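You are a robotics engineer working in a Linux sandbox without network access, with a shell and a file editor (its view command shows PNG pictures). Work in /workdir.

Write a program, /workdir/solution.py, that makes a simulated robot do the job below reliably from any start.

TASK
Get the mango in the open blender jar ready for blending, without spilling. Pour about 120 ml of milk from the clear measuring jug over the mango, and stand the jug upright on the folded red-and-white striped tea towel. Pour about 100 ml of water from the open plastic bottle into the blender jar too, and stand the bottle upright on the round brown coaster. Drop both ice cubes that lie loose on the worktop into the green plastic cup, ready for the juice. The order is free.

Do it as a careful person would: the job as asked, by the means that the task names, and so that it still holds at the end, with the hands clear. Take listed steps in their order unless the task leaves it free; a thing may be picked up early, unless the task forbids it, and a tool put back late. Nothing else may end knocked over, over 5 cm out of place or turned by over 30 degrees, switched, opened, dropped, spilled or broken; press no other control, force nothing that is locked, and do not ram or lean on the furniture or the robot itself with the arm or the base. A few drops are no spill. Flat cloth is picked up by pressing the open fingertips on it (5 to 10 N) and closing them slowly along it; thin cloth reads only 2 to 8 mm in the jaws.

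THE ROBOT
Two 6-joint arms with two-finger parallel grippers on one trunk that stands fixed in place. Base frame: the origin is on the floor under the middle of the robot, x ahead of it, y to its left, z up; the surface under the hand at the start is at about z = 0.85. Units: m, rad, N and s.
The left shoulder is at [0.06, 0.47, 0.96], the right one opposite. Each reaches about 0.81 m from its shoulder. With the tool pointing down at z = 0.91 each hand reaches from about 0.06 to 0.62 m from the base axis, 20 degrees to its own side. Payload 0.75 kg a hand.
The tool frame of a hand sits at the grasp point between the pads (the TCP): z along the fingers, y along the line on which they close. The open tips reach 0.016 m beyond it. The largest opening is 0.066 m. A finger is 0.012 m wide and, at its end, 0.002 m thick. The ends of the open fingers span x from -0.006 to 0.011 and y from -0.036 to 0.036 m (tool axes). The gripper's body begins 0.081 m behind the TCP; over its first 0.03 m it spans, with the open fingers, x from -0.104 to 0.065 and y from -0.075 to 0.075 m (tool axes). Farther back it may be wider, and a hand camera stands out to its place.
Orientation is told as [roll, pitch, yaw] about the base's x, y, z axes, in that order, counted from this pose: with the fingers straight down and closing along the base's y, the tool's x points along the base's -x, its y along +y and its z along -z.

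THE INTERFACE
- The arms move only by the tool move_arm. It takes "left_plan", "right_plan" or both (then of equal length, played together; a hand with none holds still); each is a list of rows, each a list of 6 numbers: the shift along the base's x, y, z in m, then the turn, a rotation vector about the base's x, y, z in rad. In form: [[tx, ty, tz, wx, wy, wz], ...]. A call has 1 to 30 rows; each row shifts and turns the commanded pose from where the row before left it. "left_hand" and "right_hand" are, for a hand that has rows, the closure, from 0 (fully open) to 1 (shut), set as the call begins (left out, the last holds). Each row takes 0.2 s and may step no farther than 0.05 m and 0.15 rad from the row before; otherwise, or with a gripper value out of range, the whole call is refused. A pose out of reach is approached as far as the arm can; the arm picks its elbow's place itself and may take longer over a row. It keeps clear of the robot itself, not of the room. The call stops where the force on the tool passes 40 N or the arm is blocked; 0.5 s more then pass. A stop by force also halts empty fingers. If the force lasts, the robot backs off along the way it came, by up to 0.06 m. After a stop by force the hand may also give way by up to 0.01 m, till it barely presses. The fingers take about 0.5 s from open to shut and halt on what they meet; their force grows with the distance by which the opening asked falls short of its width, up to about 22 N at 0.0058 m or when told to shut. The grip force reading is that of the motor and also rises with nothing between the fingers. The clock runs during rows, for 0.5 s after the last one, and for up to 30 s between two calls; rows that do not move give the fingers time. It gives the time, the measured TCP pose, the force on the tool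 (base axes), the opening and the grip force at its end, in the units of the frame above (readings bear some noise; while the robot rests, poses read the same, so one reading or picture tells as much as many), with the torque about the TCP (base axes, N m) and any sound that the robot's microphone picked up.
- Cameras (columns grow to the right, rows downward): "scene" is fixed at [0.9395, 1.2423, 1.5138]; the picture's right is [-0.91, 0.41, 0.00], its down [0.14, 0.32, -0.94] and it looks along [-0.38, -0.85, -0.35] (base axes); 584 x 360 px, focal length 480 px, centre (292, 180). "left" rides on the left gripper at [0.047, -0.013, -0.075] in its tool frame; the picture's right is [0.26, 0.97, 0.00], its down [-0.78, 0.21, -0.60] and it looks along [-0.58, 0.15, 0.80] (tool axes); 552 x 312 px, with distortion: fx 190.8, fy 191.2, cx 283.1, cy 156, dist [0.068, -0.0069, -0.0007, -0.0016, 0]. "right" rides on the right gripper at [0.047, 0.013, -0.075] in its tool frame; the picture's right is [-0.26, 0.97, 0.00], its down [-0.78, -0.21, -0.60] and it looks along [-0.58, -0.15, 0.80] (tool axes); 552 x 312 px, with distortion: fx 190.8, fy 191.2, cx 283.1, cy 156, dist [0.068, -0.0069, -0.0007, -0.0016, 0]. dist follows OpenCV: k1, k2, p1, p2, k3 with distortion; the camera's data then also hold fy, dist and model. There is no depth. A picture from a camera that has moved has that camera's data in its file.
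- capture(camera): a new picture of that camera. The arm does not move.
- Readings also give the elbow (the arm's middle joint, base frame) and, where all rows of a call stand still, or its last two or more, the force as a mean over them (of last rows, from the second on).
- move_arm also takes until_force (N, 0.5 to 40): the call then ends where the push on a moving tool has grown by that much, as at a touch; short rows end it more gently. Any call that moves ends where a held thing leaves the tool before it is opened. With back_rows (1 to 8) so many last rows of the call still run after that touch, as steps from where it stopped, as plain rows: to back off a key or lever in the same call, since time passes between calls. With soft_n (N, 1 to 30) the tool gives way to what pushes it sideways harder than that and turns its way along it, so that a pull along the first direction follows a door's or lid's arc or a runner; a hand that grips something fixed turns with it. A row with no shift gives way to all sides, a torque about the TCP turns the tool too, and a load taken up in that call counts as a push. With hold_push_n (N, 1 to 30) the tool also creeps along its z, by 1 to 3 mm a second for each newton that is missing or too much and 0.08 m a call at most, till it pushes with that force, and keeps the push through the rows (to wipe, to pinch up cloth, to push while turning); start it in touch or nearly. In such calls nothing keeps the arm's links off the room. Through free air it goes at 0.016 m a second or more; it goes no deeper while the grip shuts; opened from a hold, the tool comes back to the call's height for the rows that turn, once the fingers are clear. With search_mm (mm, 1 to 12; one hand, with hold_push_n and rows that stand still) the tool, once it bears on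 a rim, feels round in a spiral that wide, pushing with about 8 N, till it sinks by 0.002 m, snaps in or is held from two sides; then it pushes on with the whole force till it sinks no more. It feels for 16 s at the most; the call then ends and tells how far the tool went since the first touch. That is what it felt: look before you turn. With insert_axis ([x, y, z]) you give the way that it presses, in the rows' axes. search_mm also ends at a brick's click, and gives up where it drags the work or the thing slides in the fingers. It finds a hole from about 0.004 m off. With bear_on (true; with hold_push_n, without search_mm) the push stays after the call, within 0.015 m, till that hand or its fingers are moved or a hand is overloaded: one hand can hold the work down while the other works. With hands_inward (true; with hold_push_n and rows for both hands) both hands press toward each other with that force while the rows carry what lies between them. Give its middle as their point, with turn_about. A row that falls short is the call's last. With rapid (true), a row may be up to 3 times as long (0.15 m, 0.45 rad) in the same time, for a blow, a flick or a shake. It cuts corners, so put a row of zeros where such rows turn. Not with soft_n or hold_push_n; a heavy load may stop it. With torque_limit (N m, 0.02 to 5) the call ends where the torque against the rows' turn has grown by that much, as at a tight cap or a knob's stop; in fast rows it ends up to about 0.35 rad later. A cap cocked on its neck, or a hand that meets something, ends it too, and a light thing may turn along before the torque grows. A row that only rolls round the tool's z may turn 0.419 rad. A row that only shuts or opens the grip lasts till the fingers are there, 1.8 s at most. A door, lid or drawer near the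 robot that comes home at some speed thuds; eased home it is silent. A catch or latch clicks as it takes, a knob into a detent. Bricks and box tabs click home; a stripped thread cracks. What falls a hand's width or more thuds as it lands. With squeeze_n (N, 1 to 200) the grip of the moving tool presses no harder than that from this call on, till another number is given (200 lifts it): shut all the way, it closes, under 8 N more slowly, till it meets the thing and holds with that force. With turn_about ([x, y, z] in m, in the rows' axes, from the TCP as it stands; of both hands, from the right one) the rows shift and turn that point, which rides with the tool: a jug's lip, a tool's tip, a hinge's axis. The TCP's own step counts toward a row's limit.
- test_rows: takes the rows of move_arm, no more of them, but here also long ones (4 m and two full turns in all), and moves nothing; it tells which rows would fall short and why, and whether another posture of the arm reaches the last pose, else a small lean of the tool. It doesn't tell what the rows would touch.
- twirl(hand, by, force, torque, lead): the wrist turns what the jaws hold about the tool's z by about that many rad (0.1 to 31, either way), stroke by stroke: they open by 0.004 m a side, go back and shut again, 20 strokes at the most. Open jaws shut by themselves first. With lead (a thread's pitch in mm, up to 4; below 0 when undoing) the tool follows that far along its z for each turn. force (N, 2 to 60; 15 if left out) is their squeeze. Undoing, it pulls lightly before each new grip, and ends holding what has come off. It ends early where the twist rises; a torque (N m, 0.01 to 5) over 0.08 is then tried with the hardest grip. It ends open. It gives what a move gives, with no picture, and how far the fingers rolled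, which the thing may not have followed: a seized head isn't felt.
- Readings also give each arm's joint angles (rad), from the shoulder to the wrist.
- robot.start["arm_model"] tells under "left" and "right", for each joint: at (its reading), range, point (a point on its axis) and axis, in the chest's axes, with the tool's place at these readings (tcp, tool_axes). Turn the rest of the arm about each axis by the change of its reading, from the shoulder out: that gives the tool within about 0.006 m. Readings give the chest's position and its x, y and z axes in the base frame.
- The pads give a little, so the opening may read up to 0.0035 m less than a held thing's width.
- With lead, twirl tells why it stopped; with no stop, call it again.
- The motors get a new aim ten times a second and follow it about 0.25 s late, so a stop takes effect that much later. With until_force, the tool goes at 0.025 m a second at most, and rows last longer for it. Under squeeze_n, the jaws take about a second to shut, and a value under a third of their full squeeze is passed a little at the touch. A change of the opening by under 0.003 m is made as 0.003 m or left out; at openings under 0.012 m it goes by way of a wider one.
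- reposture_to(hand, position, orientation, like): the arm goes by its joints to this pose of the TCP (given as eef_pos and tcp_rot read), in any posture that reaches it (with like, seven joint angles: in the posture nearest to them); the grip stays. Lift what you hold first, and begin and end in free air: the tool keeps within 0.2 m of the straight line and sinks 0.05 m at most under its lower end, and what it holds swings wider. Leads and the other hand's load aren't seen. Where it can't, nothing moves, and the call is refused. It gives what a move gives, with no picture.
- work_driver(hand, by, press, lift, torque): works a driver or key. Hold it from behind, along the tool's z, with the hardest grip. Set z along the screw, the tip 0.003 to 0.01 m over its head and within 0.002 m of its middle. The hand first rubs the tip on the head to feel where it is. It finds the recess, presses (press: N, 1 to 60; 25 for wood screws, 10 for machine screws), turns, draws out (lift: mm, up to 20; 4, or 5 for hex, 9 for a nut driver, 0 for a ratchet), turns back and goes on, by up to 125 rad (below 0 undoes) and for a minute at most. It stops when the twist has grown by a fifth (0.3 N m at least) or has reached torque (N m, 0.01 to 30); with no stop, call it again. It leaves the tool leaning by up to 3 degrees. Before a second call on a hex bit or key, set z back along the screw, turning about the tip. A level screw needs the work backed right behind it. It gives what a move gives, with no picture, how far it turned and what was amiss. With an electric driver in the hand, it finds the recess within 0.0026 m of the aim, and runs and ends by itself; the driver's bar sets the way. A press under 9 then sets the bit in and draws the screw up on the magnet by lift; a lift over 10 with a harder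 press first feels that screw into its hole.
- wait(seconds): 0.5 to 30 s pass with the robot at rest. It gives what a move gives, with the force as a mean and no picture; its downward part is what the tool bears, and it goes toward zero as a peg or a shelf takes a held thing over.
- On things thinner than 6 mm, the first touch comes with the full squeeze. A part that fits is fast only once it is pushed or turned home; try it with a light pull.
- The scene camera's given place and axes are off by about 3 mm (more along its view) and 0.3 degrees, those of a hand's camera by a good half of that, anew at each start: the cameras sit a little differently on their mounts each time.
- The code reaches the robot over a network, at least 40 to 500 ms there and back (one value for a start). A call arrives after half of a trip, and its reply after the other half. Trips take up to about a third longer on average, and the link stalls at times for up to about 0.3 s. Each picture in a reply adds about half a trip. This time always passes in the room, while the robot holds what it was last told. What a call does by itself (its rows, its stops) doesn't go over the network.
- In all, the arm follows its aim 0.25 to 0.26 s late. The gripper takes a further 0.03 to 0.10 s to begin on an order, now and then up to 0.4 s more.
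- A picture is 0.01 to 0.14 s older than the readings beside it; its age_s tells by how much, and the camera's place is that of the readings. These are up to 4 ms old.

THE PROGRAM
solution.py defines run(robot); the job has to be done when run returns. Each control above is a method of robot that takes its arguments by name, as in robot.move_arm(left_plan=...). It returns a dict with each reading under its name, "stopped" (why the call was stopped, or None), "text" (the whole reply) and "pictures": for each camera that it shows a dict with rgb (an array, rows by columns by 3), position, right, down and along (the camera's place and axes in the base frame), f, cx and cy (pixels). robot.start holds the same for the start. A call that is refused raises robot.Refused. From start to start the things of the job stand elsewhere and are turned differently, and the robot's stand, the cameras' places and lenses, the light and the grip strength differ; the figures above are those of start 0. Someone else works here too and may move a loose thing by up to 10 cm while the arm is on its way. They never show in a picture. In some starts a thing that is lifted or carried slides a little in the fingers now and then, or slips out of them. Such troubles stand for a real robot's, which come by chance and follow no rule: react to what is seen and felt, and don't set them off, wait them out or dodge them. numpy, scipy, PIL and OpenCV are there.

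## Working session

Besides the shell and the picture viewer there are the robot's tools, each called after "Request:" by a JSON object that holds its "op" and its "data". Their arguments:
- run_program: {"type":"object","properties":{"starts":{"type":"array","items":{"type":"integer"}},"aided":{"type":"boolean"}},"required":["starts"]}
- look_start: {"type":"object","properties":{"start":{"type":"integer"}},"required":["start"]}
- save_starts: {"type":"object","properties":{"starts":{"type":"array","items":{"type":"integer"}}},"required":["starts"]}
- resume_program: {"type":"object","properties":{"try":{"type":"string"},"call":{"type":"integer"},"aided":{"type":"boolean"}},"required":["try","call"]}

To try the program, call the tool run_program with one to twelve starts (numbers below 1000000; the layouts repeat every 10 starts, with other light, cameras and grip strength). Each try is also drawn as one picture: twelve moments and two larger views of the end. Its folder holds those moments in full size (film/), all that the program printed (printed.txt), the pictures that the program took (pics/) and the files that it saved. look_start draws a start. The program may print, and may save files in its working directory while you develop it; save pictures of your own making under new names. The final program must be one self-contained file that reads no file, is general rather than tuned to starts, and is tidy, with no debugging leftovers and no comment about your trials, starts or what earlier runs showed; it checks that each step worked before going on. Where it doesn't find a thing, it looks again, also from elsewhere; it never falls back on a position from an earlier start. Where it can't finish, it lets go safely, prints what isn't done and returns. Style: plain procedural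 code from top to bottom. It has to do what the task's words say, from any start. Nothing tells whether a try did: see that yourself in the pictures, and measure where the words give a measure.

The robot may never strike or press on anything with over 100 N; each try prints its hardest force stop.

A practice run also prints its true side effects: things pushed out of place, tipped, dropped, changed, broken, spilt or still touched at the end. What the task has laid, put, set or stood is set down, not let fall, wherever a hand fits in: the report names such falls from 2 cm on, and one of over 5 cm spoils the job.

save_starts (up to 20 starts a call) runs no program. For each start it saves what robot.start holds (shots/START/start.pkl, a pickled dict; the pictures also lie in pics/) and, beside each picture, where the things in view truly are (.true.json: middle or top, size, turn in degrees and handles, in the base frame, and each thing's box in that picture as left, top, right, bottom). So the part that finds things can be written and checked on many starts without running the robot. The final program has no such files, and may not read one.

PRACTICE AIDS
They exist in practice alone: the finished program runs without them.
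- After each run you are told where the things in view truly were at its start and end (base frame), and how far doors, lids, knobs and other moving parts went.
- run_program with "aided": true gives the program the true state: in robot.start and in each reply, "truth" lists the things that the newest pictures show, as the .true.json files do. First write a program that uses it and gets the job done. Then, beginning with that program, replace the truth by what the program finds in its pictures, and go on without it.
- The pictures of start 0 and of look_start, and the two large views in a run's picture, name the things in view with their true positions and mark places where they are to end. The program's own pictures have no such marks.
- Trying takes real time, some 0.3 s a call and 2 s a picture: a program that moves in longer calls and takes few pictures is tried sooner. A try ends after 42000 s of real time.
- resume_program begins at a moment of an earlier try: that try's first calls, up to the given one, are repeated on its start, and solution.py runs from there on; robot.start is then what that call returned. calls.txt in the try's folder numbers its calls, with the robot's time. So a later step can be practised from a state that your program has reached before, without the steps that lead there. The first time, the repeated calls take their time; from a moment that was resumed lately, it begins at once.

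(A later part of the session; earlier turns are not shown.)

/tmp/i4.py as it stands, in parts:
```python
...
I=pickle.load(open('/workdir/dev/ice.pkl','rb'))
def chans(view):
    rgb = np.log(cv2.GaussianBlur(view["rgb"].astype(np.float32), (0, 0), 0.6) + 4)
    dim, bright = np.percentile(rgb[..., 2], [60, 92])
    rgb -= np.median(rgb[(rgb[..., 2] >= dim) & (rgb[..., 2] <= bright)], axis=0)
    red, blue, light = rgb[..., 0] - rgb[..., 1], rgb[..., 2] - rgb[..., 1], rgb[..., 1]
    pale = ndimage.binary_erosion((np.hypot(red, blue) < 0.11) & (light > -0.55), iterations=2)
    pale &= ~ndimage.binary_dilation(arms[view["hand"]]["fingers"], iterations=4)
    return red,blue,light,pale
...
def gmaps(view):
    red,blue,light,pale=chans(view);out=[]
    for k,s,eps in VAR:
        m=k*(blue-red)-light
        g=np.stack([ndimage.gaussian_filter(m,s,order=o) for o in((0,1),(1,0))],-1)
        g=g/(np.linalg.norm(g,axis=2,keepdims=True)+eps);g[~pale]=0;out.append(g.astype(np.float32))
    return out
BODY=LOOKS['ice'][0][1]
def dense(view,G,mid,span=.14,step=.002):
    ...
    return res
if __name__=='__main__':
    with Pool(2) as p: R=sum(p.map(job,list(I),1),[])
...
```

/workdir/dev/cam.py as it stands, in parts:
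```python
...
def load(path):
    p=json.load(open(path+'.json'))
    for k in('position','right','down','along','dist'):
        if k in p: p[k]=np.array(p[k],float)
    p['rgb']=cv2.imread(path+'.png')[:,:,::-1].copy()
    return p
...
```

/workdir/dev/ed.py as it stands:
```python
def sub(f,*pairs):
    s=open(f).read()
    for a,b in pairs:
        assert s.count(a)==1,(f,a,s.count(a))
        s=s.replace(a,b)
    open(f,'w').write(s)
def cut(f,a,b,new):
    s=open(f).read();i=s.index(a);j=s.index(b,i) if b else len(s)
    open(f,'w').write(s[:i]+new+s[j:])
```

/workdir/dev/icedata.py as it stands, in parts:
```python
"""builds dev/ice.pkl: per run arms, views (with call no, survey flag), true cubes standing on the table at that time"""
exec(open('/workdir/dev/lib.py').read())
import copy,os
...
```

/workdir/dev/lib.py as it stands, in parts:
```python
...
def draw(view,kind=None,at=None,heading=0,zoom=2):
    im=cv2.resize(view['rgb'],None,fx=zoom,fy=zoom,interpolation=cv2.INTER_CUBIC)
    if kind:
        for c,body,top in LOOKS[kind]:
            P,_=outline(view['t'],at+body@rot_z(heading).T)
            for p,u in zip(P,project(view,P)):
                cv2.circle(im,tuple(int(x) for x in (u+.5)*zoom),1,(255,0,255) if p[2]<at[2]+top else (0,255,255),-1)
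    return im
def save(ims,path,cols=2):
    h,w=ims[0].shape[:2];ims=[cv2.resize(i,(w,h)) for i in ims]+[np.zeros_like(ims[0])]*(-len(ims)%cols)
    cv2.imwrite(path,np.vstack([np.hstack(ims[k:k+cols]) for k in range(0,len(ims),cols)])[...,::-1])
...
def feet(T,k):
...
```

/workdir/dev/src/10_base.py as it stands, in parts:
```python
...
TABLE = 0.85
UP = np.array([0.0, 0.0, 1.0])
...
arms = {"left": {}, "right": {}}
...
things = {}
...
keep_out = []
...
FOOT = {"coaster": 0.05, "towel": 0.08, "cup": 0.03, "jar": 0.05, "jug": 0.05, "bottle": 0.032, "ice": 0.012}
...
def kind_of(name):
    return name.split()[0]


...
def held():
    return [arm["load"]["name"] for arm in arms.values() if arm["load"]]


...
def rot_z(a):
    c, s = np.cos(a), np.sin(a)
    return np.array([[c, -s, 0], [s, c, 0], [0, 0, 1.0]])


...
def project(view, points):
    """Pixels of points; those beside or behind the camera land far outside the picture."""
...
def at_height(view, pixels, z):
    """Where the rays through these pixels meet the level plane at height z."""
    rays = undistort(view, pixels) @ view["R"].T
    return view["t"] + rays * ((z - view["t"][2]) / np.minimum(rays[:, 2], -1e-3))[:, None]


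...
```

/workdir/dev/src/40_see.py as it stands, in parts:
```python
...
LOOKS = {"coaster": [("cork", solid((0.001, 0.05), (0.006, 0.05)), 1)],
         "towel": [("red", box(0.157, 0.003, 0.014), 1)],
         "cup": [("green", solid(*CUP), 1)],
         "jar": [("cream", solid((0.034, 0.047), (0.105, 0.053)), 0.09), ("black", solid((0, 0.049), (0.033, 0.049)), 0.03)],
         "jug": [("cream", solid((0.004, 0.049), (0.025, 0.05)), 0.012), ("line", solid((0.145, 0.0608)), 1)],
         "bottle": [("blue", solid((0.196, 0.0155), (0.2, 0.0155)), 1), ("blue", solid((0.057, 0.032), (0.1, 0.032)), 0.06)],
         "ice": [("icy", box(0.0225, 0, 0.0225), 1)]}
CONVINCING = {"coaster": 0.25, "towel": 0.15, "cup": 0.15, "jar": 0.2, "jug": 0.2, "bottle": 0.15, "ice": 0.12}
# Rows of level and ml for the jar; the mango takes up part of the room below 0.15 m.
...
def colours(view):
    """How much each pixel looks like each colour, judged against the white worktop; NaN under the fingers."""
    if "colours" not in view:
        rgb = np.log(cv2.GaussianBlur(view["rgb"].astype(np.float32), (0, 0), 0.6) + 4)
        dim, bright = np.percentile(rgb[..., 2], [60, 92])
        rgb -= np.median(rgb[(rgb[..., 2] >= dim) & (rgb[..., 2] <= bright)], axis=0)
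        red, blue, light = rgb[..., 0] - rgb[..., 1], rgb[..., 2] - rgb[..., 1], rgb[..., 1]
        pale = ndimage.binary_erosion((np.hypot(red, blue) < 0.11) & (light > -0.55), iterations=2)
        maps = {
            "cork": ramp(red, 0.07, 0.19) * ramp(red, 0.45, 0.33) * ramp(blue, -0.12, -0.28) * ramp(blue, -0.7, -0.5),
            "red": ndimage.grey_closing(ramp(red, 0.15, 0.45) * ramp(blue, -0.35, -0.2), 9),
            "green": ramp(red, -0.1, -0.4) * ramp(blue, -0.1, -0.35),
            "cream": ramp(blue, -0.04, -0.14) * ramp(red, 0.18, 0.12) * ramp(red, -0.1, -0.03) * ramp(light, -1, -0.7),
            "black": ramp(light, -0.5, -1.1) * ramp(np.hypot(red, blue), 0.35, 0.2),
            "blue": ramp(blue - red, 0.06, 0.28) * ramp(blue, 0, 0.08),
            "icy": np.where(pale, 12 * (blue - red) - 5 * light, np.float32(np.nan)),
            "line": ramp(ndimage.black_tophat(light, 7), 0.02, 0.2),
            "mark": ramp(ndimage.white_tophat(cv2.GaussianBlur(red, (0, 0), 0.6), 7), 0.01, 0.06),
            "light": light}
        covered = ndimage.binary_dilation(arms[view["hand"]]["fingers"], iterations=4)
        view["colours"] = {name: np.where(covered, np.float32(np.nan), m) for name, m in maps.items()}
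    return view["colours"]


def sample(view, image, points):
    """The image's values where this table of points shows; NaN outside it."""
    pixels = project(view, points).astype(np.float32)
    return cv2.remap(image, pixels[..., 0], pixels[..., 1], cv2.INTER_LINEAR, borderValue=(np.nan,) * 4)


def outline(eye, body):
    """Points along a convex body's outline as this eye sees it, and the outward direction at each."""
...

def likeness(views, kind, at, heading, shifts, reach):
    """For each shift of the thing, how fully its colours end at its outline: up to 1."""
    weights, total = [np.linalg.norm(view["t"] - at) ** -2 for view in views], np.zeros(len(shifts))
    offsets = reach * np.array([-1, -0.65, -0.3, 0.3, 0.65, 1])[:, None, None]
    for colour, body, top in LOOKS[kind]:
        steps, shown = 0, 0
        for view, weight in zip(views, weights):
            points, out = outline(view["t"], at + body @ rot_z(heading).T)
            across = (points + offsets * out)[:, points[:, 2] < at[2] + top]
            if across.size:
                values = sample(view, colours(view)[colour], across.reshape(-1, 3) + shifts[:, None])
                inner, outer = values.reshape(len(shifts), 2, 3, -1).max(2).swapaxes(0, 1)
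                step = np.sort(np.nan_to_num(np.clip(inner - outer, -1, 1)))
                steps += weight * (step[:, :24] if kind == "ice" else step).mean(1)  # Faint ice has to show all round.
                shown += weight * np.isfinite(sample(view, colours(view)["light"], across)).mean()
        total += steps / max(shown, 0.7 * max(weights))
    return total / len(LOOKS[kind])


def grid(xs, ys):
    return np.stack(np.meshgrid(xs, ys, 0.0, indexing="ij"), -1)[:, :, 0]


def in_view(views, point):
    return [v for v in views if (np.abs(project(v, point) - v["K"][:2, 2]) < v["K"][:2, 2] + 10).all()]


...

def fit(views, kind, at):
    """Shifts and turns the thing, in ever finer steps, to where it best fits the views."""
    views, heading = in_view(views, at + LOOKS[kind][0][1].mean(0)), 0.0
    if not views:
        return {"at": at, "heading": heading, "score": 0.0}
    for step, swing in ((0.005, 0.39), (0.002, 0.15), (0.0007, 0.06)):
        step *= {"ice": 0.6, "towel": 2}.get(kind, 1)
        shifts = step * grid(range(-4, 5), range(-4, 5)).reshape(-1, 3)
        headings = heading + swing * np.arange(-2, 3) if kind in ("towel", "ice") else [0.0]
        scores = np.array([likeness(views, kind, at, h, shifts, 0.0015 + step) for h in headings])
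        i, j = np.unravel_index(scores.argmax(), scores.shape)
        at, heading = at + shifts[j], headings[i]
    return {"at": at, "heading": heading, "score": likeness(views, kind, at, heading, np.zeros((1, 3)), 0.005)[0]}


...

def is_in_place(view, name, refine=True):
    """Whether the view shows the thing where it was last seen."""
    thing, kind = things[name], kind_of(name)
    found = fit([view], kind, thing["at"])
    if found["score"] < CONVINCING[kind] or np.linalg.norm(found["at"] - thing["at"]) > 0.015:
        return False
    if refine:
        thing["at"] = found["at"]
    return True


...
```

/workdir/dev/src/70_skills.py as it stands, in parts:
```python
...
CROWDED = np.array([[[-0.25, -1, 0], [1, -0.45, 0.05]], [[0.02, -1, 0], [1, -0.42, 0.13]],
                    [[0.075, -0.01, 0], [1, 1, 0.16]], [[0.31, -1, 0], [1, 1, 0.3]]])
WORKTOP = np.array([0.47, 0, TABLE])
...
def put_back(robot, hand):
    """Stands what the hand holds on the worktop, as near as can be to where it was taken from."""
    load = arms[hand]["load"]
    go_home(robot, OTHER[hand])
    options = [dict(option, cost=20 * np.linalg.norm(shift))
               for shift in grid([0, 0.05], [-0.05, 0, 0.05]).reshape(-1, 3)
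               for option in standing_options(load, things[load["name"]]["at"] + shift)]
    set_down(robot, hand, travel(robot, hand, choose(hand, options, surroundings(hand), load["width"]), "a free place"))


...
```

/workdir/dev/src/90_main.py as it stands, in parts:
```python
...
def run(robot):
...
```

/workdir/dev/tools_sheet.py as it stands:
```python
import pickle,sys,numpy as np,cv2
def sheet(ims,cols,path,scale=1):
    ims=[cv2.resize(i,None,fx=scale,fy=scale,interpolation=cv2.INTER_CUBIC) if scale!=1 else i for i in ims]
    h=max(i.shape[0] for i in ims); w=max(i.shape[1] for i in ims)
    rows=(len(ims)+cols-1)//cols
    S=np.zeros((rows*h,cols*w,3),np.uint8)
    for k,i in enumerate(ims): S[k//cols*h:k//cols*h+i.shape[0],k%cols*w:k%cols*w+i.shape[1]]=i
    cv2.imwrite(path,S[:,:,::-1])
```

```bash
cd /workdir && export OMP_NUM_THREADS=1 OPENBLAS_NUM_THREADS=1 && cat > /tmp/i5.py <<'EOF'
exec(open('/tmp/i4.py').read().split("def job")[0])
VAR=[(2.4,1.0,.01)]
def job(run):
    d=I[run];arms.update(d['arms']);res=[];last=None
    for e in d['views']:
        v=e['view']
        if last is not None and np.linalg.norm(v['t']-last)<.003: continue
        last=v['t']
        if e['n']<200: continue
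        ax=at_height(v,[[283,100]],TABLE)[0]
        if np.linalg.norm(ax-v['t'])>.4: continue
        P,S=dense(v,gmaps(v),np.r_[ax[:2],TABLE],step=.0025);S=S[0,2].copy()
        for k in range(10):
            i=S.argmax();p=P[i];s=S[i];S[np.linalg.norm(P-p,axis=1)<.012]=-1
            if any(np.linalg.norm((p-t['at'])[:2])<FOOT[n] for n,t in e['things'].items() if kind_of(n)!='ice'): continue
            f=fit([v],'ice',p);dd=min([np.linalg.norm(f['at']-c[0]) for c in e['seen']],default=1)
            res.append(dict(run=run,n=e['n'],rank=k,s=s,f=f,dd=dd))
    return res
if __name__=='__main__':
    with Pool(2) as p: R=sum(p.map(job,list(I),1),[])
    pickle.dump(R,open('/tmp/i5.pkl','wb'))
    T=[r for r in R if r['dd']<.016];F=[r for r in R if r['dd']>.03]
    print('true',len(T),' '.join('%.2f/r%d'%(r['f']['score'],r['rank']) for r in sorted(T,key=lambda r:r['f']['score'])))
    F=sorted(F,key=lambda r:-r['f']['score'])[:28];ims=[]
    for r in F+sorted(T,key=lambda r:r['f']['score'])[:14]:
        v=[e['view'] for e in I[r['run']]['views'] if e['n']==r['n']][0];c=r['f']['at']+.011*UP;u=project(v,c);s=int(190*.045/np.linalg.norm(v['t']-c))
        im=draw(v,'ice',r['f']['at'],r['f']['heading'],4);im0=draw(v,zoom=4);im=(im*.3+im0*.7).astype(np.uint8)
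        im=cv2.resize(cv2.getRectSubPix(im,(8*s,8*s),tuple(map(float,u*4+2))),(200,200)).astype(float);im=np.clip((im-np.median(im))*2+150,0,255).astype(np.uint8)
        cv2.putText(im,'%s %d %.2f %.2f'%(r['run'][-2:],r['n'],r['f']['score'],r['s']),(2,14),0,.5,(255,0,0));ims.append(im)
    save(ims,'/tmp/o1.png',7)
EOF
time python3 /tmp/i5.py
```

```text
true 121 -0.15/r9 -0.05/r2 0.03/r8 0.06/r0 0.07/r2 0.09/r4 0.10/r2 0.10/r3 0.15/r0 0.18/r0 0.20/r5 0.20/r1 0.21/r9 0.23/r0 0.23/r7 0.23/r0 0.24/r1 0.26/r5 0.26/r1 0.27/r1 0.27/r0 0.28/r0 0.29/r0 0.30/r0 0.33/r5 0.35/r4 0.35/r7 0.36/r0 0.37/r2 0.39/r2 0.40/r7 0.40/r1 0.40/r6 0.40/r1 0.41/r9 0.41/r0 0.42/r6 0.42/r2 0.42/r1 0.42/r0 0.43/r8 0.43/r2 0.43/r0 0.44/r1 0.44/r8 0.45/r0 0.45/r2 0.49/r0 0.49/r1 0.49/r6 0.50/r6 0.50/r7 0.50/r5 0.50/r3 0.51/r1 0.51/r2 0.51/r0 0.52/r0 0.52/r0 0.53/r1 0.53/r8 0.53/r0 0.53/r0 0.54/r1 0.55/r2 0.55/r0 0.57/r0 0.58/r0 0.58/r0 0.58/r6 0.59/r7 0.59/r3 0.59/r4 0.60/r0 0.62/r2 0.63/r0 0.63/r3 0.63/r5 0.63/r0 0.64/r6 0.64/r6 0.65/r9 0.66/r1 0.69/r0 0.69/r0 0.69/r7 0.69/r0 0.70/r9 0.71/r3 0.71/r0 0.71/r5 0.71/r9 0.71/r1 0.72/r3 0.72/r6 0.72/r0 0.72/r3 0.72/r1 0.73/r0 0.73/r6 0.74/r1 0.74/r4 0.75/r0 0.78/r1 0.78/r6 0.80/r0 0.81/r5 0.84/r0 0.85/r4 0.85/r3 0.85/r0 0.86/r0 0.86/r4 0.86/r7 0.86/r0 0.92/r0 0.92/r8 0.95/r1 0.97/r2 0.97/r5 0.98/r0
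real	0m36.659s
user	0m58.690s
sys	0m1.318s
```

View /tmp/o1.png

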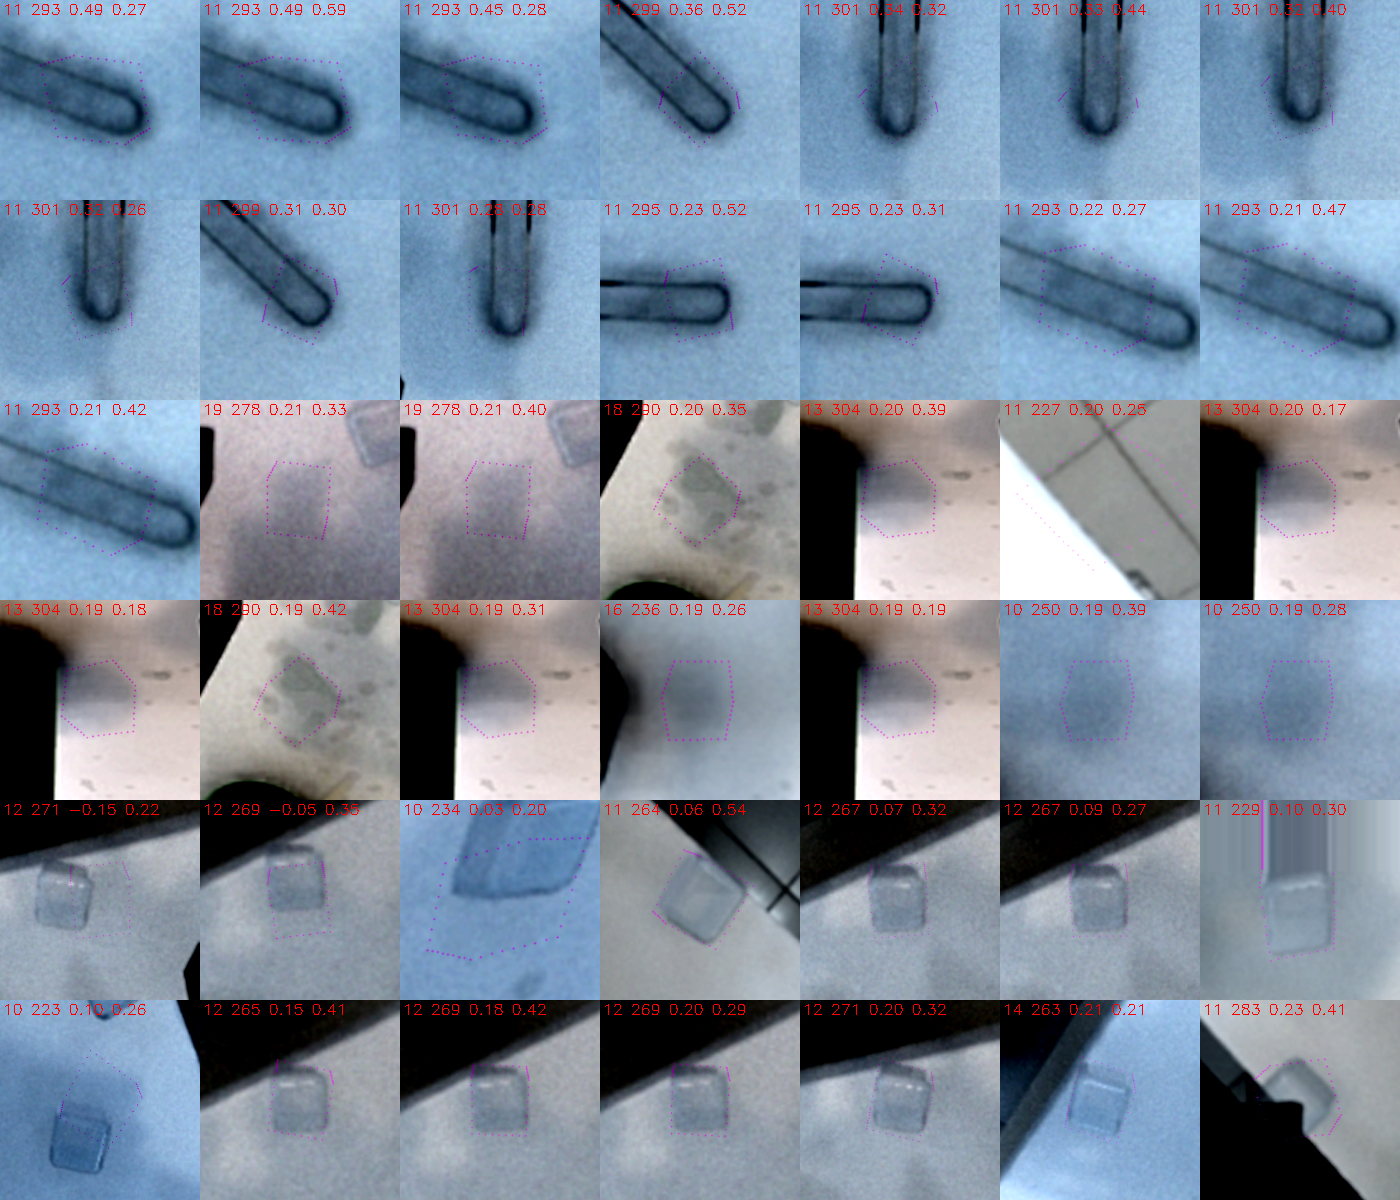

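```bash
cd /workdir && export OMP_NUM_THREADS=1 OPENBLAS_NUM_THREADS=1 && cat > /tmp/i6.py <<'EOF'
exec(open('/tmp/i4.py').read().split("def job")[0])
R=pickle.load(open('/tmp/i5.pkl','rb'))
# samples across the outline, at pixel-scaled offsets, for a fine local search round each candidate
OFF=np.array([-5,-3.3,-1.6,1.6,3.3,5])/190
def feats(v,C,at):
    out=[];dist=np.linalg.norm(v['t']-at);T=.001*grid(np.arange(-6,6.1,1),np.arange(-6,6.1,1)).reshape(-1,3)
    for h in np.arange(8)*np.pi/16:
        pts,o=outline(v['t'],at+BODY@rot_z(h).T);X=(pts+dist*OFF[:,None,None]*o).reshape(-1,3)
        out.append(sample(v,C,X+T[:,None]).reshape(len(T),6,48,2))
    return np.concatenate(out)
def variants(F):
    res={}
    for k in (1.2,2.4):
      m=k*F[...,0]-F[...,1]
      for name,st in dict(plain=m[:,2]-m[:,3],s1=m[:,2]-m[:,3]-np.abs(m[:,3]-m[:,5]),s2=m[:,2]-m[:,3]-2*np.abs(m[:,4]-m[:,5]),
                          s3=np.maximum(m[:,2],m[:,1])-np.maximum(m[:,3],m[:,4])-2*np.abs(m[:,4]-m[:,5]),
                          s4=m[:,2]-m[:,3]-np.maximum(m[:,3]-m[:,5],0)-np.maximum(m[:,0]-m[:,2],0),
                          s5=m[:,2]-m[:,3]-np.maximum(m[:,4]-m[:,5],0)*1.5-np.maximum(m[:,0]-m[:,1],0)*1.5).items():
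        for sat in (.05,.1):
          s=np.sort(np.nan_to_num(np.clip(st/sat,-1,1)),1)
          for a,b in((0,48),(8,32),(14,34)): res[k,name,sat,a]=s[:,a:b].mean(1).max()
    return res
def job(run):
    d=I[run];arms.update(d['arms']);out=[];done=[]
    for r in sorted(R,key=lambda r:-r['f']['score']):
        if r['run']!=run or .016<r['dd']<.03 or any(n==r['n'] and np.linalg.norm(p-r['f']['at'])<(.025 if r['dd']<.016 else .008) for n,p in done): continue
        if r['dd']>.03 and (r['f']['at'][1]<-.3 or r['rank']>5 and r['f']['score']<.1): continue
        done.append((r['n'],r['f']['at']));v=[e['view'] for e in d['views'] if e['n']==r['n']][0]
        red,blue,light,pale=chans(v);C=np.where(pale[...,None],np.stack([blue-red,light],-1),np.float32(np.nan))
        out.append(dict(r,v=variants(feats(v,C,r['f']['at']))))
    return out
if __name__=='__main__':
    with Pool(2) as p: O=sum(p.map(job,list(I),1),[])
    pickle.dump(O,open('/tmp/i6.pkl','wb'))
    T=[r for r in O if r['dd']<.016];F=[r for r in O if r['dd']>.03];print(len(T),len(F));L=[]
    for k in T[0]['v']:
        t=np.sort([r['v'][k] for r in T]);f=np.sort([r['v'][k] for r in F])
        L.append((-(t[:,None]>f[-20:]).mean(),str(k)+' T '+str(t[[0,1,2,3,4,6,9,len(t)//2]].round(2))+' F '+str(f[[-1,-2,-3,-5,-10,-20]].round(2))))
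    for a,l in sorted(L)[:16]+sorted(L)[-3:]: print('%.3f'%-a,l)
EOF
time python3 /tmp/i6.py
```

```text
60 408
0.969 (2.4, 's3', 0.1, 8) T [0.17 0.46 0.47 0.55 0.58 0.59 0.67 0.93] F [0.61 0.55 0.5  0.49 0.45 0.4 ]
0.968 (2.4, 's3', 0.1, 14) T [0.31 0.63 0.67 0.68 0.75 0.81 0.85 1.  ] F [0.76 0.74 0.71 0.69 0.61 0.56]
0.952 (2.4, 's1', 0.1, 14) T [0.04 0.39 0.41 0.48 0.49 0.5  0.57 0.87] F [0.65 0.57 0.5  0.45 0.38 0.31]
0.951 (2.4, 's3', 0.1, 0) T [0.37 0.45 0.51 0.53 0.56 0.56 0.63 0.85] F [0.62 0.56 0.56 0.55 0.5  0.48]
0.945 (2.4, 's1', 0.05, 8) T [0.01 0.47 0.49 0.5  0.5  0.52 0.55 0.92] F [0.63 0.61 0.54 0.53 0.48 0.39]
0.945 (2.4, 's1', 0.1, 8) T [0.01 0.25 0.26 0.26 0.29 0.37 0.39 0.74] F [0.46 0.34 0.34 0.31 0.25 0.21]
0.944 (1.2, 's1', 0.05, 14) T [0.08 0.5  0.54 0.59 0.61 0.64 0.71 0.98] F [0.72 0.68 0.66 0.6  0.55 0.48]
0.944 (2.4, 's1', 0.05, 14) T [0.09 0.65 0.68 0.69 0.71 0.74 0.76 1.  ] F [0.8  0.77 0.76 0.73 0.64 0.57]
0.940 (2.4, 's1', 0.1, 0) T [0.17 0.32 0.37 0.39 0.4  0.45 0.47 0.68] F [0.5  0.46 0.45 0.43 0.37 0.31]
0.938 (2.4, 's5', 0.05, 14) T [0.02 0.51 0.58 0.6  0.64 0.68 0.73 1.  ] F [0.95 0.76 0.63 0.61 0.54 0.47]
0.934 (2.4, 's5', 0.1, 14) T [0.01 0.33 0.37 0.39 0.43 0.45 0.53 0.86] F [0.7  0.54 0.46 0.45 0.32 0.24]
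0.929 (1.2, 's5', 0.05, 14) T [0.04 0.41 0.45 0.47 0.49 0.56 0.6  0.97] F [0.64 0.62 0.6  0.54 0.47 0.39]
0.926 (1.2, 's3', 0.1, 8) T [0.15 0.25 0.31 0.34 0.45 0.49 0.52 0.81] F [0.64 0.47 0.44 0.37 0.36 0.32]
0.922 (2.4, 's2', 0.1, 14) T [0.02 0.29 0.37 0.41 0.41 0.48 0.54 0.86] F [0.67 0.52 0.52 0.47 0.4  0.34]
0.920 (1.2, 's3', 0.1, 14) T [0.28 0.36 0.39 0.47 0.6  0.64 0.66 0.92] F [0.86 0.63 0.59 0.55 0.48 0.42]
0.920 (2.4, 'plain', 0.1, 0) T [0.29 0.51 0.56 0.56 0.57 0.62 0.65 0.79] F [0.68 0.66 0.63 0.62 0.57 0.54]
0.719 (1.2, 's4', 0.05, 0) T [0.05 0.05 0.08 0.1  0.13 0.26 0.27 0.48] F [0.42 0.42 0.39 0.36 0.34 0.27]
0.682 (1.2, 's4', 0.1, 0) T [0.06 0.08 0.1  0.12 0.12 0.21 0.22 0.43] F [0.4  0.39 0.38 0.36 0.29 0.22]
0.597 (2.4, 'plain', 0.05, 14) T [0.4  0.79 0.81 0.84 0.95 0.98 0.99 1.  ] F [1.   1.   1.   1.   0.99 0.98]
real	0m13.779s
user	0m21.880s
sys	0m1.105s
```

```bash
cd /workdir && export OMP_NUM_THREADS=1 OPENBLAS_NUM_THREADS=1 && cp -r dev/src dev/src_019 && cat > /tmp/e1.py <<'EOF'
import sys;sys.path.insert(0,'/workdir/dev')
from ed import *
f='/workdir/dev/src/40_see.py'
sub(f,('12 * (blue - red) - 5 * light','24 * (blue - red) - 10 * light'),('"ice": 0.12}','"ice": 0.4}'))
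cut(f,'def likeness(','def grid(','''def edge_strength(kind, values):
    """How fully a colour ends at an outline, from its values at six depths across it, the innermost first."""
    if kind != "ice":
        return np.nan_to_num(values[:, :3].max(1) - values[:, 3:].max(1)).mean(1)
    # Ice is faint. Unlike a shadow or a stain, it has a sharp edge, and that has to show nearly all round.
    step = values[:, 1:3].max(1) - values[:, 3:5].max(1) - 2 * np.abs(values[:, 4] - values[:, 5])
    return np.sort(np.nan_to_num(np.clip(step, -1, 1)))[:, 8:32].mean(1)


def likeness(views, kind, at, heading, shifts, reach):
    """For each shift of the thing, how well its outline fits the views: up to 1."""
    distances, total = np.array([np.linalg.norm(view["t"] - at) for view in views]), np.zeros(len(shifts))
    depths = np.array([-1, -0.65, -0.3, 0.3, 0.65, 1])[:, None, None]
    for colour, body, top in LOOKS[kind]:
        strength, shown = 0, 0
        for view, distance in zip(views, distances):
            points, out = outline(view["t"], at + body @ rot_z(heading).T)
            across = points + (max(reach, 0.026 * distance) if kind == "ice" else reach) * depths * out
            across = across[:, points[:, 2] < at[2] + top]
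            if across.size:
                values = sample(view, colours(view)[colour], across.reshape(-1, 3) + shifts[:, None])
                strength += edge_strength(kind, values.reshape(len(shifts), 6, -1)) / distance ** 2
                shown += np.isfinite(sample(view, colours(view)["light"], across)).mean() / distance ** 2
        total += strength / max(shown, 0.7 / distances.min() ** 2)
    return total / len(LOOKS[kind])


''')
cut(f,'def fit(','def is_in_place(','''def best_near(views, kind, at, heading, step, swing):
    """The best fit among shifts of up to four steps and, for a square thing, turns of one swing either way."""
    views = in_view(views, at + LOOKS[kind][0][1].mean(0))
    if not views:
        return {"at": at, "heading": heading, "score": 0.0}
    shifts = step * grid(range(-4, 5), range(-4, 5))
    headings = heading + swing * np.arange(-1, 2) if kind in ("towel", "ice") else [heading]
    scores = np.array([likeness(views, kind, at, h, shifts, 0.0015 + step) for h in headings])
    i, j = np.unravel_index(scores.argmax(), scores.shape)
    return {"at": at + shifts[j], "heading": headings[i], "score": scores[i, j]}


def fit(views, kind, at):
    """Shifts and turns the thing, in ever finer steps, to where it best fits the views."""
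    found = {"at": at, "heading": 0.0}
    for step, swing in ((0.005, 0.52), (0.002, 0.22), (0.0007, 0.1), (0.0003, 0.05)):
        found = best_near(views, kind, found["at"], found["heading"], step * {"ice": 0.6, "towel": 2}.get(kind, 1), swing)
    return dict(found, score=best_near(views, kind, found["at"], found["heading"], 0, 0)["score"])


def search(views, name, middle, span, most=3):
    """Fits of a thing that stands within these spans of the middle and on a free place, the best first."""
    kind = kind_of(name)
    step = min(FOOT[kind] / 4, 0.01)
    tiles = middle + grid(*[np.arange(4 * step - s, s, 9 * step) for s in span])
    rough = sorted((best_near(views, kind, at, 0.0, step, 0.52) for at in tiles), key=lambda f: -f["score"])
    fits = [fit(views, kind, f["at"]) for f in [f for f in rough if is_free(name, f["at"])][:most]]
    return sorted(fits, key=lambda f: -f["score"])


def is_free(name, at):
    """Whether a thing could stand at this place, which no other thing takes up."""
    return (all(np.linalg.norm(at - thing["at"]) > FOOT[kind_of(other)] + FOOT[kind_of(name)] - 0.012
                for other, thing in things.items() if other not in (name, *held()) and abs(thing["at"][2] - at[2]) < 0.002)
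            and not any(((at > low - 0.04) & (at < high)).all() for low, high in keep_out))


''')
sub(f,('return np.stack(np.meshgrid(xs, ys, 0.0, indexing="ij"), -1)[:, :, 0]','return np.array(list(product(xs, ys, [0.0])))'))
sub('/workdir/dev/src/70_skills.py',('grid([0, 0.05], [-0.05, 0, 0.05]).reshape(-1, 3)','grid([0, 0.05], [-0.05, 0, 0.05])'))
EOF
python3 /tmp/e1.py; grep -n "def fit" -A8 dev/src/40_see.py | head -12
```

```text
137:def fit(views, kind, at):
138-    """Shifts and turns the thing, in ever finer steps, to where it best fits the views."""
139-    found = {"at": at, "heading": 0.0}
140-    for step, swing in ((0.005, 0.52), (0.002, 0.22), (0.0007, 0.1), (0.0003, 0.05)):
141-        found = best_near(views, kind, found["at"], found["heading"], step * {"ice": 0.6, "towel": 2}.get(kind, 1), swing)
142-    return dict(found, score=best_near(views, kind, found["at"], found["heading"], 0, 0)["score"])
143-
144-
145-def search(views, name, middle, span, most=3):
```

```bash
cd /workdir && export OMP_NUM_THREADS=1 OPENBLAS_NUM_THREADS=1 && cat > /tmp/e1.py <<'EOF'
import sys;sys.path.insert(0,'/workdir/dev')
from ed import *
f='/workdir/dev/src/40_see.py'
cut(f,'def best_near(','def is_free(','''def best_near(views, kind, at, heading, step, swing, steps=4):
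    """The best fit among shifts by so many steps and, for a square thing, turns by one swing either way."""
    views = in_view(views, at + LOOKS[kind][0][1].mean(0))
    if not views:
        return {"at": at, "heading": heading, "score": 0.0}
    shifts = step * grid(*[range(-steps, steps + 1)] * 2)
    headings = heading + swing * np.arange(-1, 2) if kind in ("towel", "ice") else [heading]
    scores = np.array([likeness(views, kind, at, h, shifts, 0.0015 + step) for h in headings])
    i, j = np.unravel_index(scores.argmax(), scores.shape)
    return {"at": at + shifts[j], "heading": headings[i], "score": scores[i, j]}


def fit(views, kind, at):
    """Shifts and turns the thing, in ever finer steps, to where it best fits the views."""
    found, scale = {"at": at, "heading": 0.0}, {"ice": 0.6, "towel": 2}.get(kind, 1)
    for step, swing in ((0.005, 0.52), (0.002, 0.26), (0.001, 0.13), (0.0005, 0.06)):
        found = best_near(views, kind, found["at"], found["heading"], step * scale, swing)
    return best_near(views, kind, found["at"], found["heading"], 0.0035, 0, steps=0)


def search(views, name, middle, span, most=3):
    """Fits of a thing that stands on a free place within these spans of the middle, the best first."""
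    kind = kind_of(name)
    step = min(FOOT[kind] / 3.5, 0.01)
    tiles = middle + grid(*[np.arange(4 * step - s, s, 9 * step) for s in span])
    rough = sorted((best_near(views, kind, at, 0.0, step, 0.52) for at in tiles), key=lambda f: -f["score"])
    fits = [fit(views, kind, f["at"]) for f in [f for f in rough if is_free(name, f["at"])][:most]]
    return sorted((f for f in fits if is_free(name, f["at"])), key=lambda f: -f["score"])


''')
EOF
python3 /tmp/e1.py; cat > dev/t_survey.py <<'EOF'
"""survey detection on all stored surveys: t_survey.py [kinds]"""
exec(open('/workdir/dev/lib.py').read())
from multiprocessing import Pool
S=pickle.load(open('/workdir/dev/surveys.pkl','rb'));I=pickle.load(open('/workdir/dev/ice.pkl','rb'))
kinds=sys.argv[1:] or ["jar", "cup", "coaster", "towel", "bottle", "jug","ice"]
def job(key):
    if key in S: arms.update(S[key]['arms']);V=S[key]['views'];T=S[key]['T']
    else:
        arms.update(I[key]['arms']);V=[e['view'] for e in I[key]['views'][:16]];T=S[int(key.split('start')[1])%10]['T']
    things.clear();keep_out[:]=[];o='%-12s'%key
    for k in ["jar", "cup", "coaster", "towel", "bottle", "jug","ice"]:
        tr=feet(T,k);t0=time.process_time()
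        if k not in kinds:
            if k!='ice': things[k]=dict(at=np.r_[tr[0][0][:2],TABLE],heading=0)
            continue
        if k=='ice': keep_out[:]=things['jar']['at']+CROWDED
        F=search(V,k,WORKTOP-[.08,0,0],(.2,.45),8) if k=='ice' else search(V,k,WORKTOP,(.3,.6),2)
        o+=' %s(%.0fs)'%(k[:3],time.process_time()-t0);shown=[]
        for f in F:
            if any(np.linalg.norm(f['at']-p)<.015 for p in shown) or len(shown)>3: continue
            shown.append(f['at']);e=min(np.linalg.norm((f['at']-t[0])[:2]) for t in tr)
            o+=' %.2f'%f['score']+('[%.0f]'%(e*1000) if e<.025 else 'X')
        if F and k!='ice': things[k]=F[0]
    return o
if __name__=='__main__':
    with Pool(2) as p:
        for o in p.imap(job,list(S)+list(I)): print(o,flush=True)
EOF
time python3 dev/t_survey.py
```

```text
0            jar(3s) 0.56[2] cup(3s) 0.62[3] coa(2s) 0.89[3] tow(7s) 0.49[4] bot(3s) 0.41[4] 0.07X jug(3s) 0.44[5] ice(26s) 0.82[5] 0.58X 0.54[5] 0.10X
1            jar(3s) 0.53[3] 0.10X cup(3s) 0.69[4] coa(2s) 0.92[6] tow(6s) 0.42[18] bot(3s) 0.49[7] jug(3s) 0.53[1] ice(23s) 0.77[6] 0.43X 0.28[5] 0.09X
2            jar(3s) 0.57[7] 0.10X cup(3s) 0.56[5] coa(2s) 0.97[6] tow(6s) 0.48[7] bot(3s) 0.43[6] jug(3s) 0.45[4] ice(24s) 0.89[5] 0.60X 0.41[7] 0.20X
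3            jar(3s) 0.55[7] 0.14X cup(3s) 0.76[6] coa(2s) 0.90[5] tow(7s) 0.43[7] bot(3s) 0.46[5] jug(3s) 0.47[6] 0.12X ice(28s) 0.71[4] 0.53X 0.37[8] 0.23X
4            jar(3s) 0.59[2] cup(3s) 0.61[2] coa(2s) 0.94[2] tow(6s) 0.46[4] bot(3s) 0.46[1] 0.07X jug(3s) 0.47[2] ice(23s) 0.75[2] 0.60X 0.39[1] 0.09X
5            jar(3s) 0.59[3] 0.13X cup(3s) 0.64[0] coa(2s) 0.91[2] tow(7s) 0.50[2] bot(3s) 0.53[2] jug(3s) 0.58[1] ice(27s) 0.78[2] 0.65X 0.56[2]
6            jar(3s) 0.45[9] cup(3s) 0.51[4] coa(2s) 0.62[6] tow(7s) 0.32[8] bot(3s) 0.40[5] 0.06X jug(3s) 0.38[5] 0.16X ice(26s) 0.75[6] 0.73[7] 0.46X 0.09X
7            jar(3s) 0.46[7] cup(3s) 0.57[3] coa(2s) 0.83[5] tow(7s) 0.45[9] bot(3s) 0.48[4] jug(4s) 0.41[5] 0.14X ice(28s) 0.87[5] 0.83[5] 0.38X 0.10X
8            jar(3s) 0.56[10] 0.14X cup(3s) 0.59[7] coa(2s) 0.86[9] tow(7s) 0.37[8] bot(3s) 0.38[8] 0.09X jug(4s) 0.54[7] ice(28s) 0.94[8] 0.83[6] 0.23X 0.18X
9            jar(3s) 0.49[9] 0.10X cup(3s) 0.64[7] coa(2s) 0.87[12] tow(7s) 0.36[9] bot(3s) 0.38[12] 0.14X jug(3s) 0.37[6] ice(26s) 0.97[11] 0.77[13] 0.41X 0.15X
018_start2   jar(3s) 0.56[6] 0.11X cup(3s) 0.58[5] coa(2s) 0.95[7] tow(6s) 0.48[6] bot(3s) 0.40[6] jug(3s) 0.47[4] ice(23s) 0.92[5] 0.51X 0.44[8] 0.20X
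018_start7   jar(3s) 0.52[6] cup(3s) 0.59[4] coa(2s) 0.84[4] tow(7s) 0.47[7] bot(3s) 0.53[4] jug(3s) 0.46[4] 0.14X ice(21s) 0.91[5] 0.85[6] 0.44X 0.11X
019_start10  jar(2s) 0.56[2] cup(2s) 0.56[3] coa(2s) 0.86[5] tow(5s) 0.48[6] bot(2s) 0.41[3] 0.09X jug(2s) 0.38[4] ice(18s) 0.83[5] 0.50[2] 0.48X 0.12X
019_start11  jar(2s) 0.54[4] 0.12X cup(2s) 0.68[4] coa(1s) 0.89[8] tow(5s) 0.41[17] bot(2s) 0.44[8] jug(2s) 0.57[2] ice(18s) 0.78[6] 0.34X 0.32[6] 0.11X
019_start12  jar(2s) 0.49[9] 0.12X cup(2s) 0.58[6] coa(2s) 0.97[7] tow(5s) 0.42[7] bot(2s) 0.43[7] jug(2s) 0.38[4] ice(18s) 0.83[7] 0.46X 0.45[5] 0.21X
019_start13  jar(2s) 0.62[7] 0.15X cup(2s) 0.65[6] coa(2s) 0.82[6] tow(5s) 0.48[6] bot(2s) 0.45[6] jug(2s) 0.43[6] 0.11X ice(19s) 0.69[4] 0.52X 0.44[6] 0.13X
019_start14  jar(2s) 0.53[2] cup(2s) 0.59[2] coa(1s) 0.92[2] tow(5s) 0.41[4] bot(2s) 0.41[1] 0.12X jug(2s) 0.41[4] ice(17s) 0.73[4] 0.63X 0.32[1] 0.08X
019_start15  jar(2s) 0.49[3] 0.12X cup(2s) 0.63[1] coa(2s) 0.90[4] tow(5s) 0.40[4] bot(2s) 0.42[3] jug(2s) 0.51[2] ice(18s) 0.77[2] 0.59[3] 0.57X
019_start16  jar(2s) 0.61[6] cup(2s) 0.58[5] coa(1s) 0.70[6] tow(5s) 0.40[6] bot(2s) 0.48[6] 0.10X jug(2s) 0.44[3] 0.14X ice(18s) 0.90[7] 0.78[6] 0.56X 0.12X
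019_start18  jar(2s) 0.52[10] 0.15X cup(2s) 0.65[7] coa(2s) 0.88[10] 0.05X tow(5s) 0.36[10] bot(2s) 0.43[8] 0.12X jug(2s) 0.53[7] ice(18s) 0.94[8] 0.83[7] 0.15X 0.11X
019_start19  jar(2s) 0.52[10] 0.10X cup(2s) 0.59[7] coa(1s) 0.84[12] tow(4s) 0.36[10] bot(2s) 0.39[11] 0.14X jug(2s) 0.39[7] ice(17s) 0.96[11] 0.83[11] 0.27X 0.14X
real	7m13.195s
user	14m5.014s
sys	0m2.310s
```

```bash
cd /workdir && export OMP_NUM_THREADS=1 OPENBLAS_NUM_THREADS=1 && cat > /tmp/p1.py <<'EOF'
exec(open('/workdir/dev/lib.py').read())
S=pickle.load(open('/workdir/dev/surveys.pkl','rb'));arms.update(S[1]['arms']);V=S[1]['views'];v=V[3]
def project2(view, points):
    x, y, z = np.tensordot(view["R"].T.astype(np.float32), np.float32(points - view["t"]), (1, -1))
    ahead = z > 0.46 * np.hypot(x, y)
    z = np.where(ahead, z, np.float32(1))
    x, y = x / z, y / z
    k1, k2, p1, p2, k3 = view["dist"].tolist()
    r2 = x * x + y * y
    gain = 1 + r2 * (k1 + r2 * (k2 + r2 * k3)) + 2 * (p1 * y + p2 * x)
    (fx, _, cx), (_, fy, cy), _ = view["K"].tolist()
    return np.where(ahead[..., None], np.stack([fx * (x * gain + p2 * r2) + cx, fy * (y * gain + p1 * r2) + cy], -1), np.float32(-1000))
P=np.random.rand(81,288,3)*.3+[.2,0,.7]
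print(np.abs(project(v,P)-project2(v,P))[(project(v,P)>-999)&(project2(v,P)>-999)].max())
for f in(project,project2):
    t0=time.time()
    for _ in range(100):f(v,P)
    print((time.time()-t0)*10,'ms')
import cProfile,pstats
for w in V: colours(w)
project=project2
cProfile.run("search(V,'ice',WORKTOP-[.08,0,0],(.1,.2),8)",'/tmp/prof');pstats.Stats('/tmp/prof').sort_stats('tottime').print_stats(10)
EOF
python3 /tmp/p1.py | cut -c1-150
```

```text
4.4912788496276335e-05
1.1022090911865234 ms
0.376131534576416 ms
Sun Jan  3 11:20:01 2027    /tmp/prof

         3204019 function calls (3171916 primitive calls) in 5.574 seconds

   Ordered by: internal time
   List reduced from 132 to 10 due to restriction <10>

   ncalls  tottime  percall  cumtime  percall filename:lineno(function)
    12582    1.954    0.000    2.468    0.000 /tmp/p1.py:3(project2)
      393    0.973    0.002    5.495    0.014 /workdir/dev/src/40_see.py:79(likeness)
    10224    0.420    0.000    0.420    0.000 {remap}
     5112    0.135    0.000    1.220    0.000 /workdir/dev/src/40_see.py:58(outline)
    48890    0.124    0.000    0.124    0.000 {method 'reduce' of 'numpy.ufunc' objects}
```

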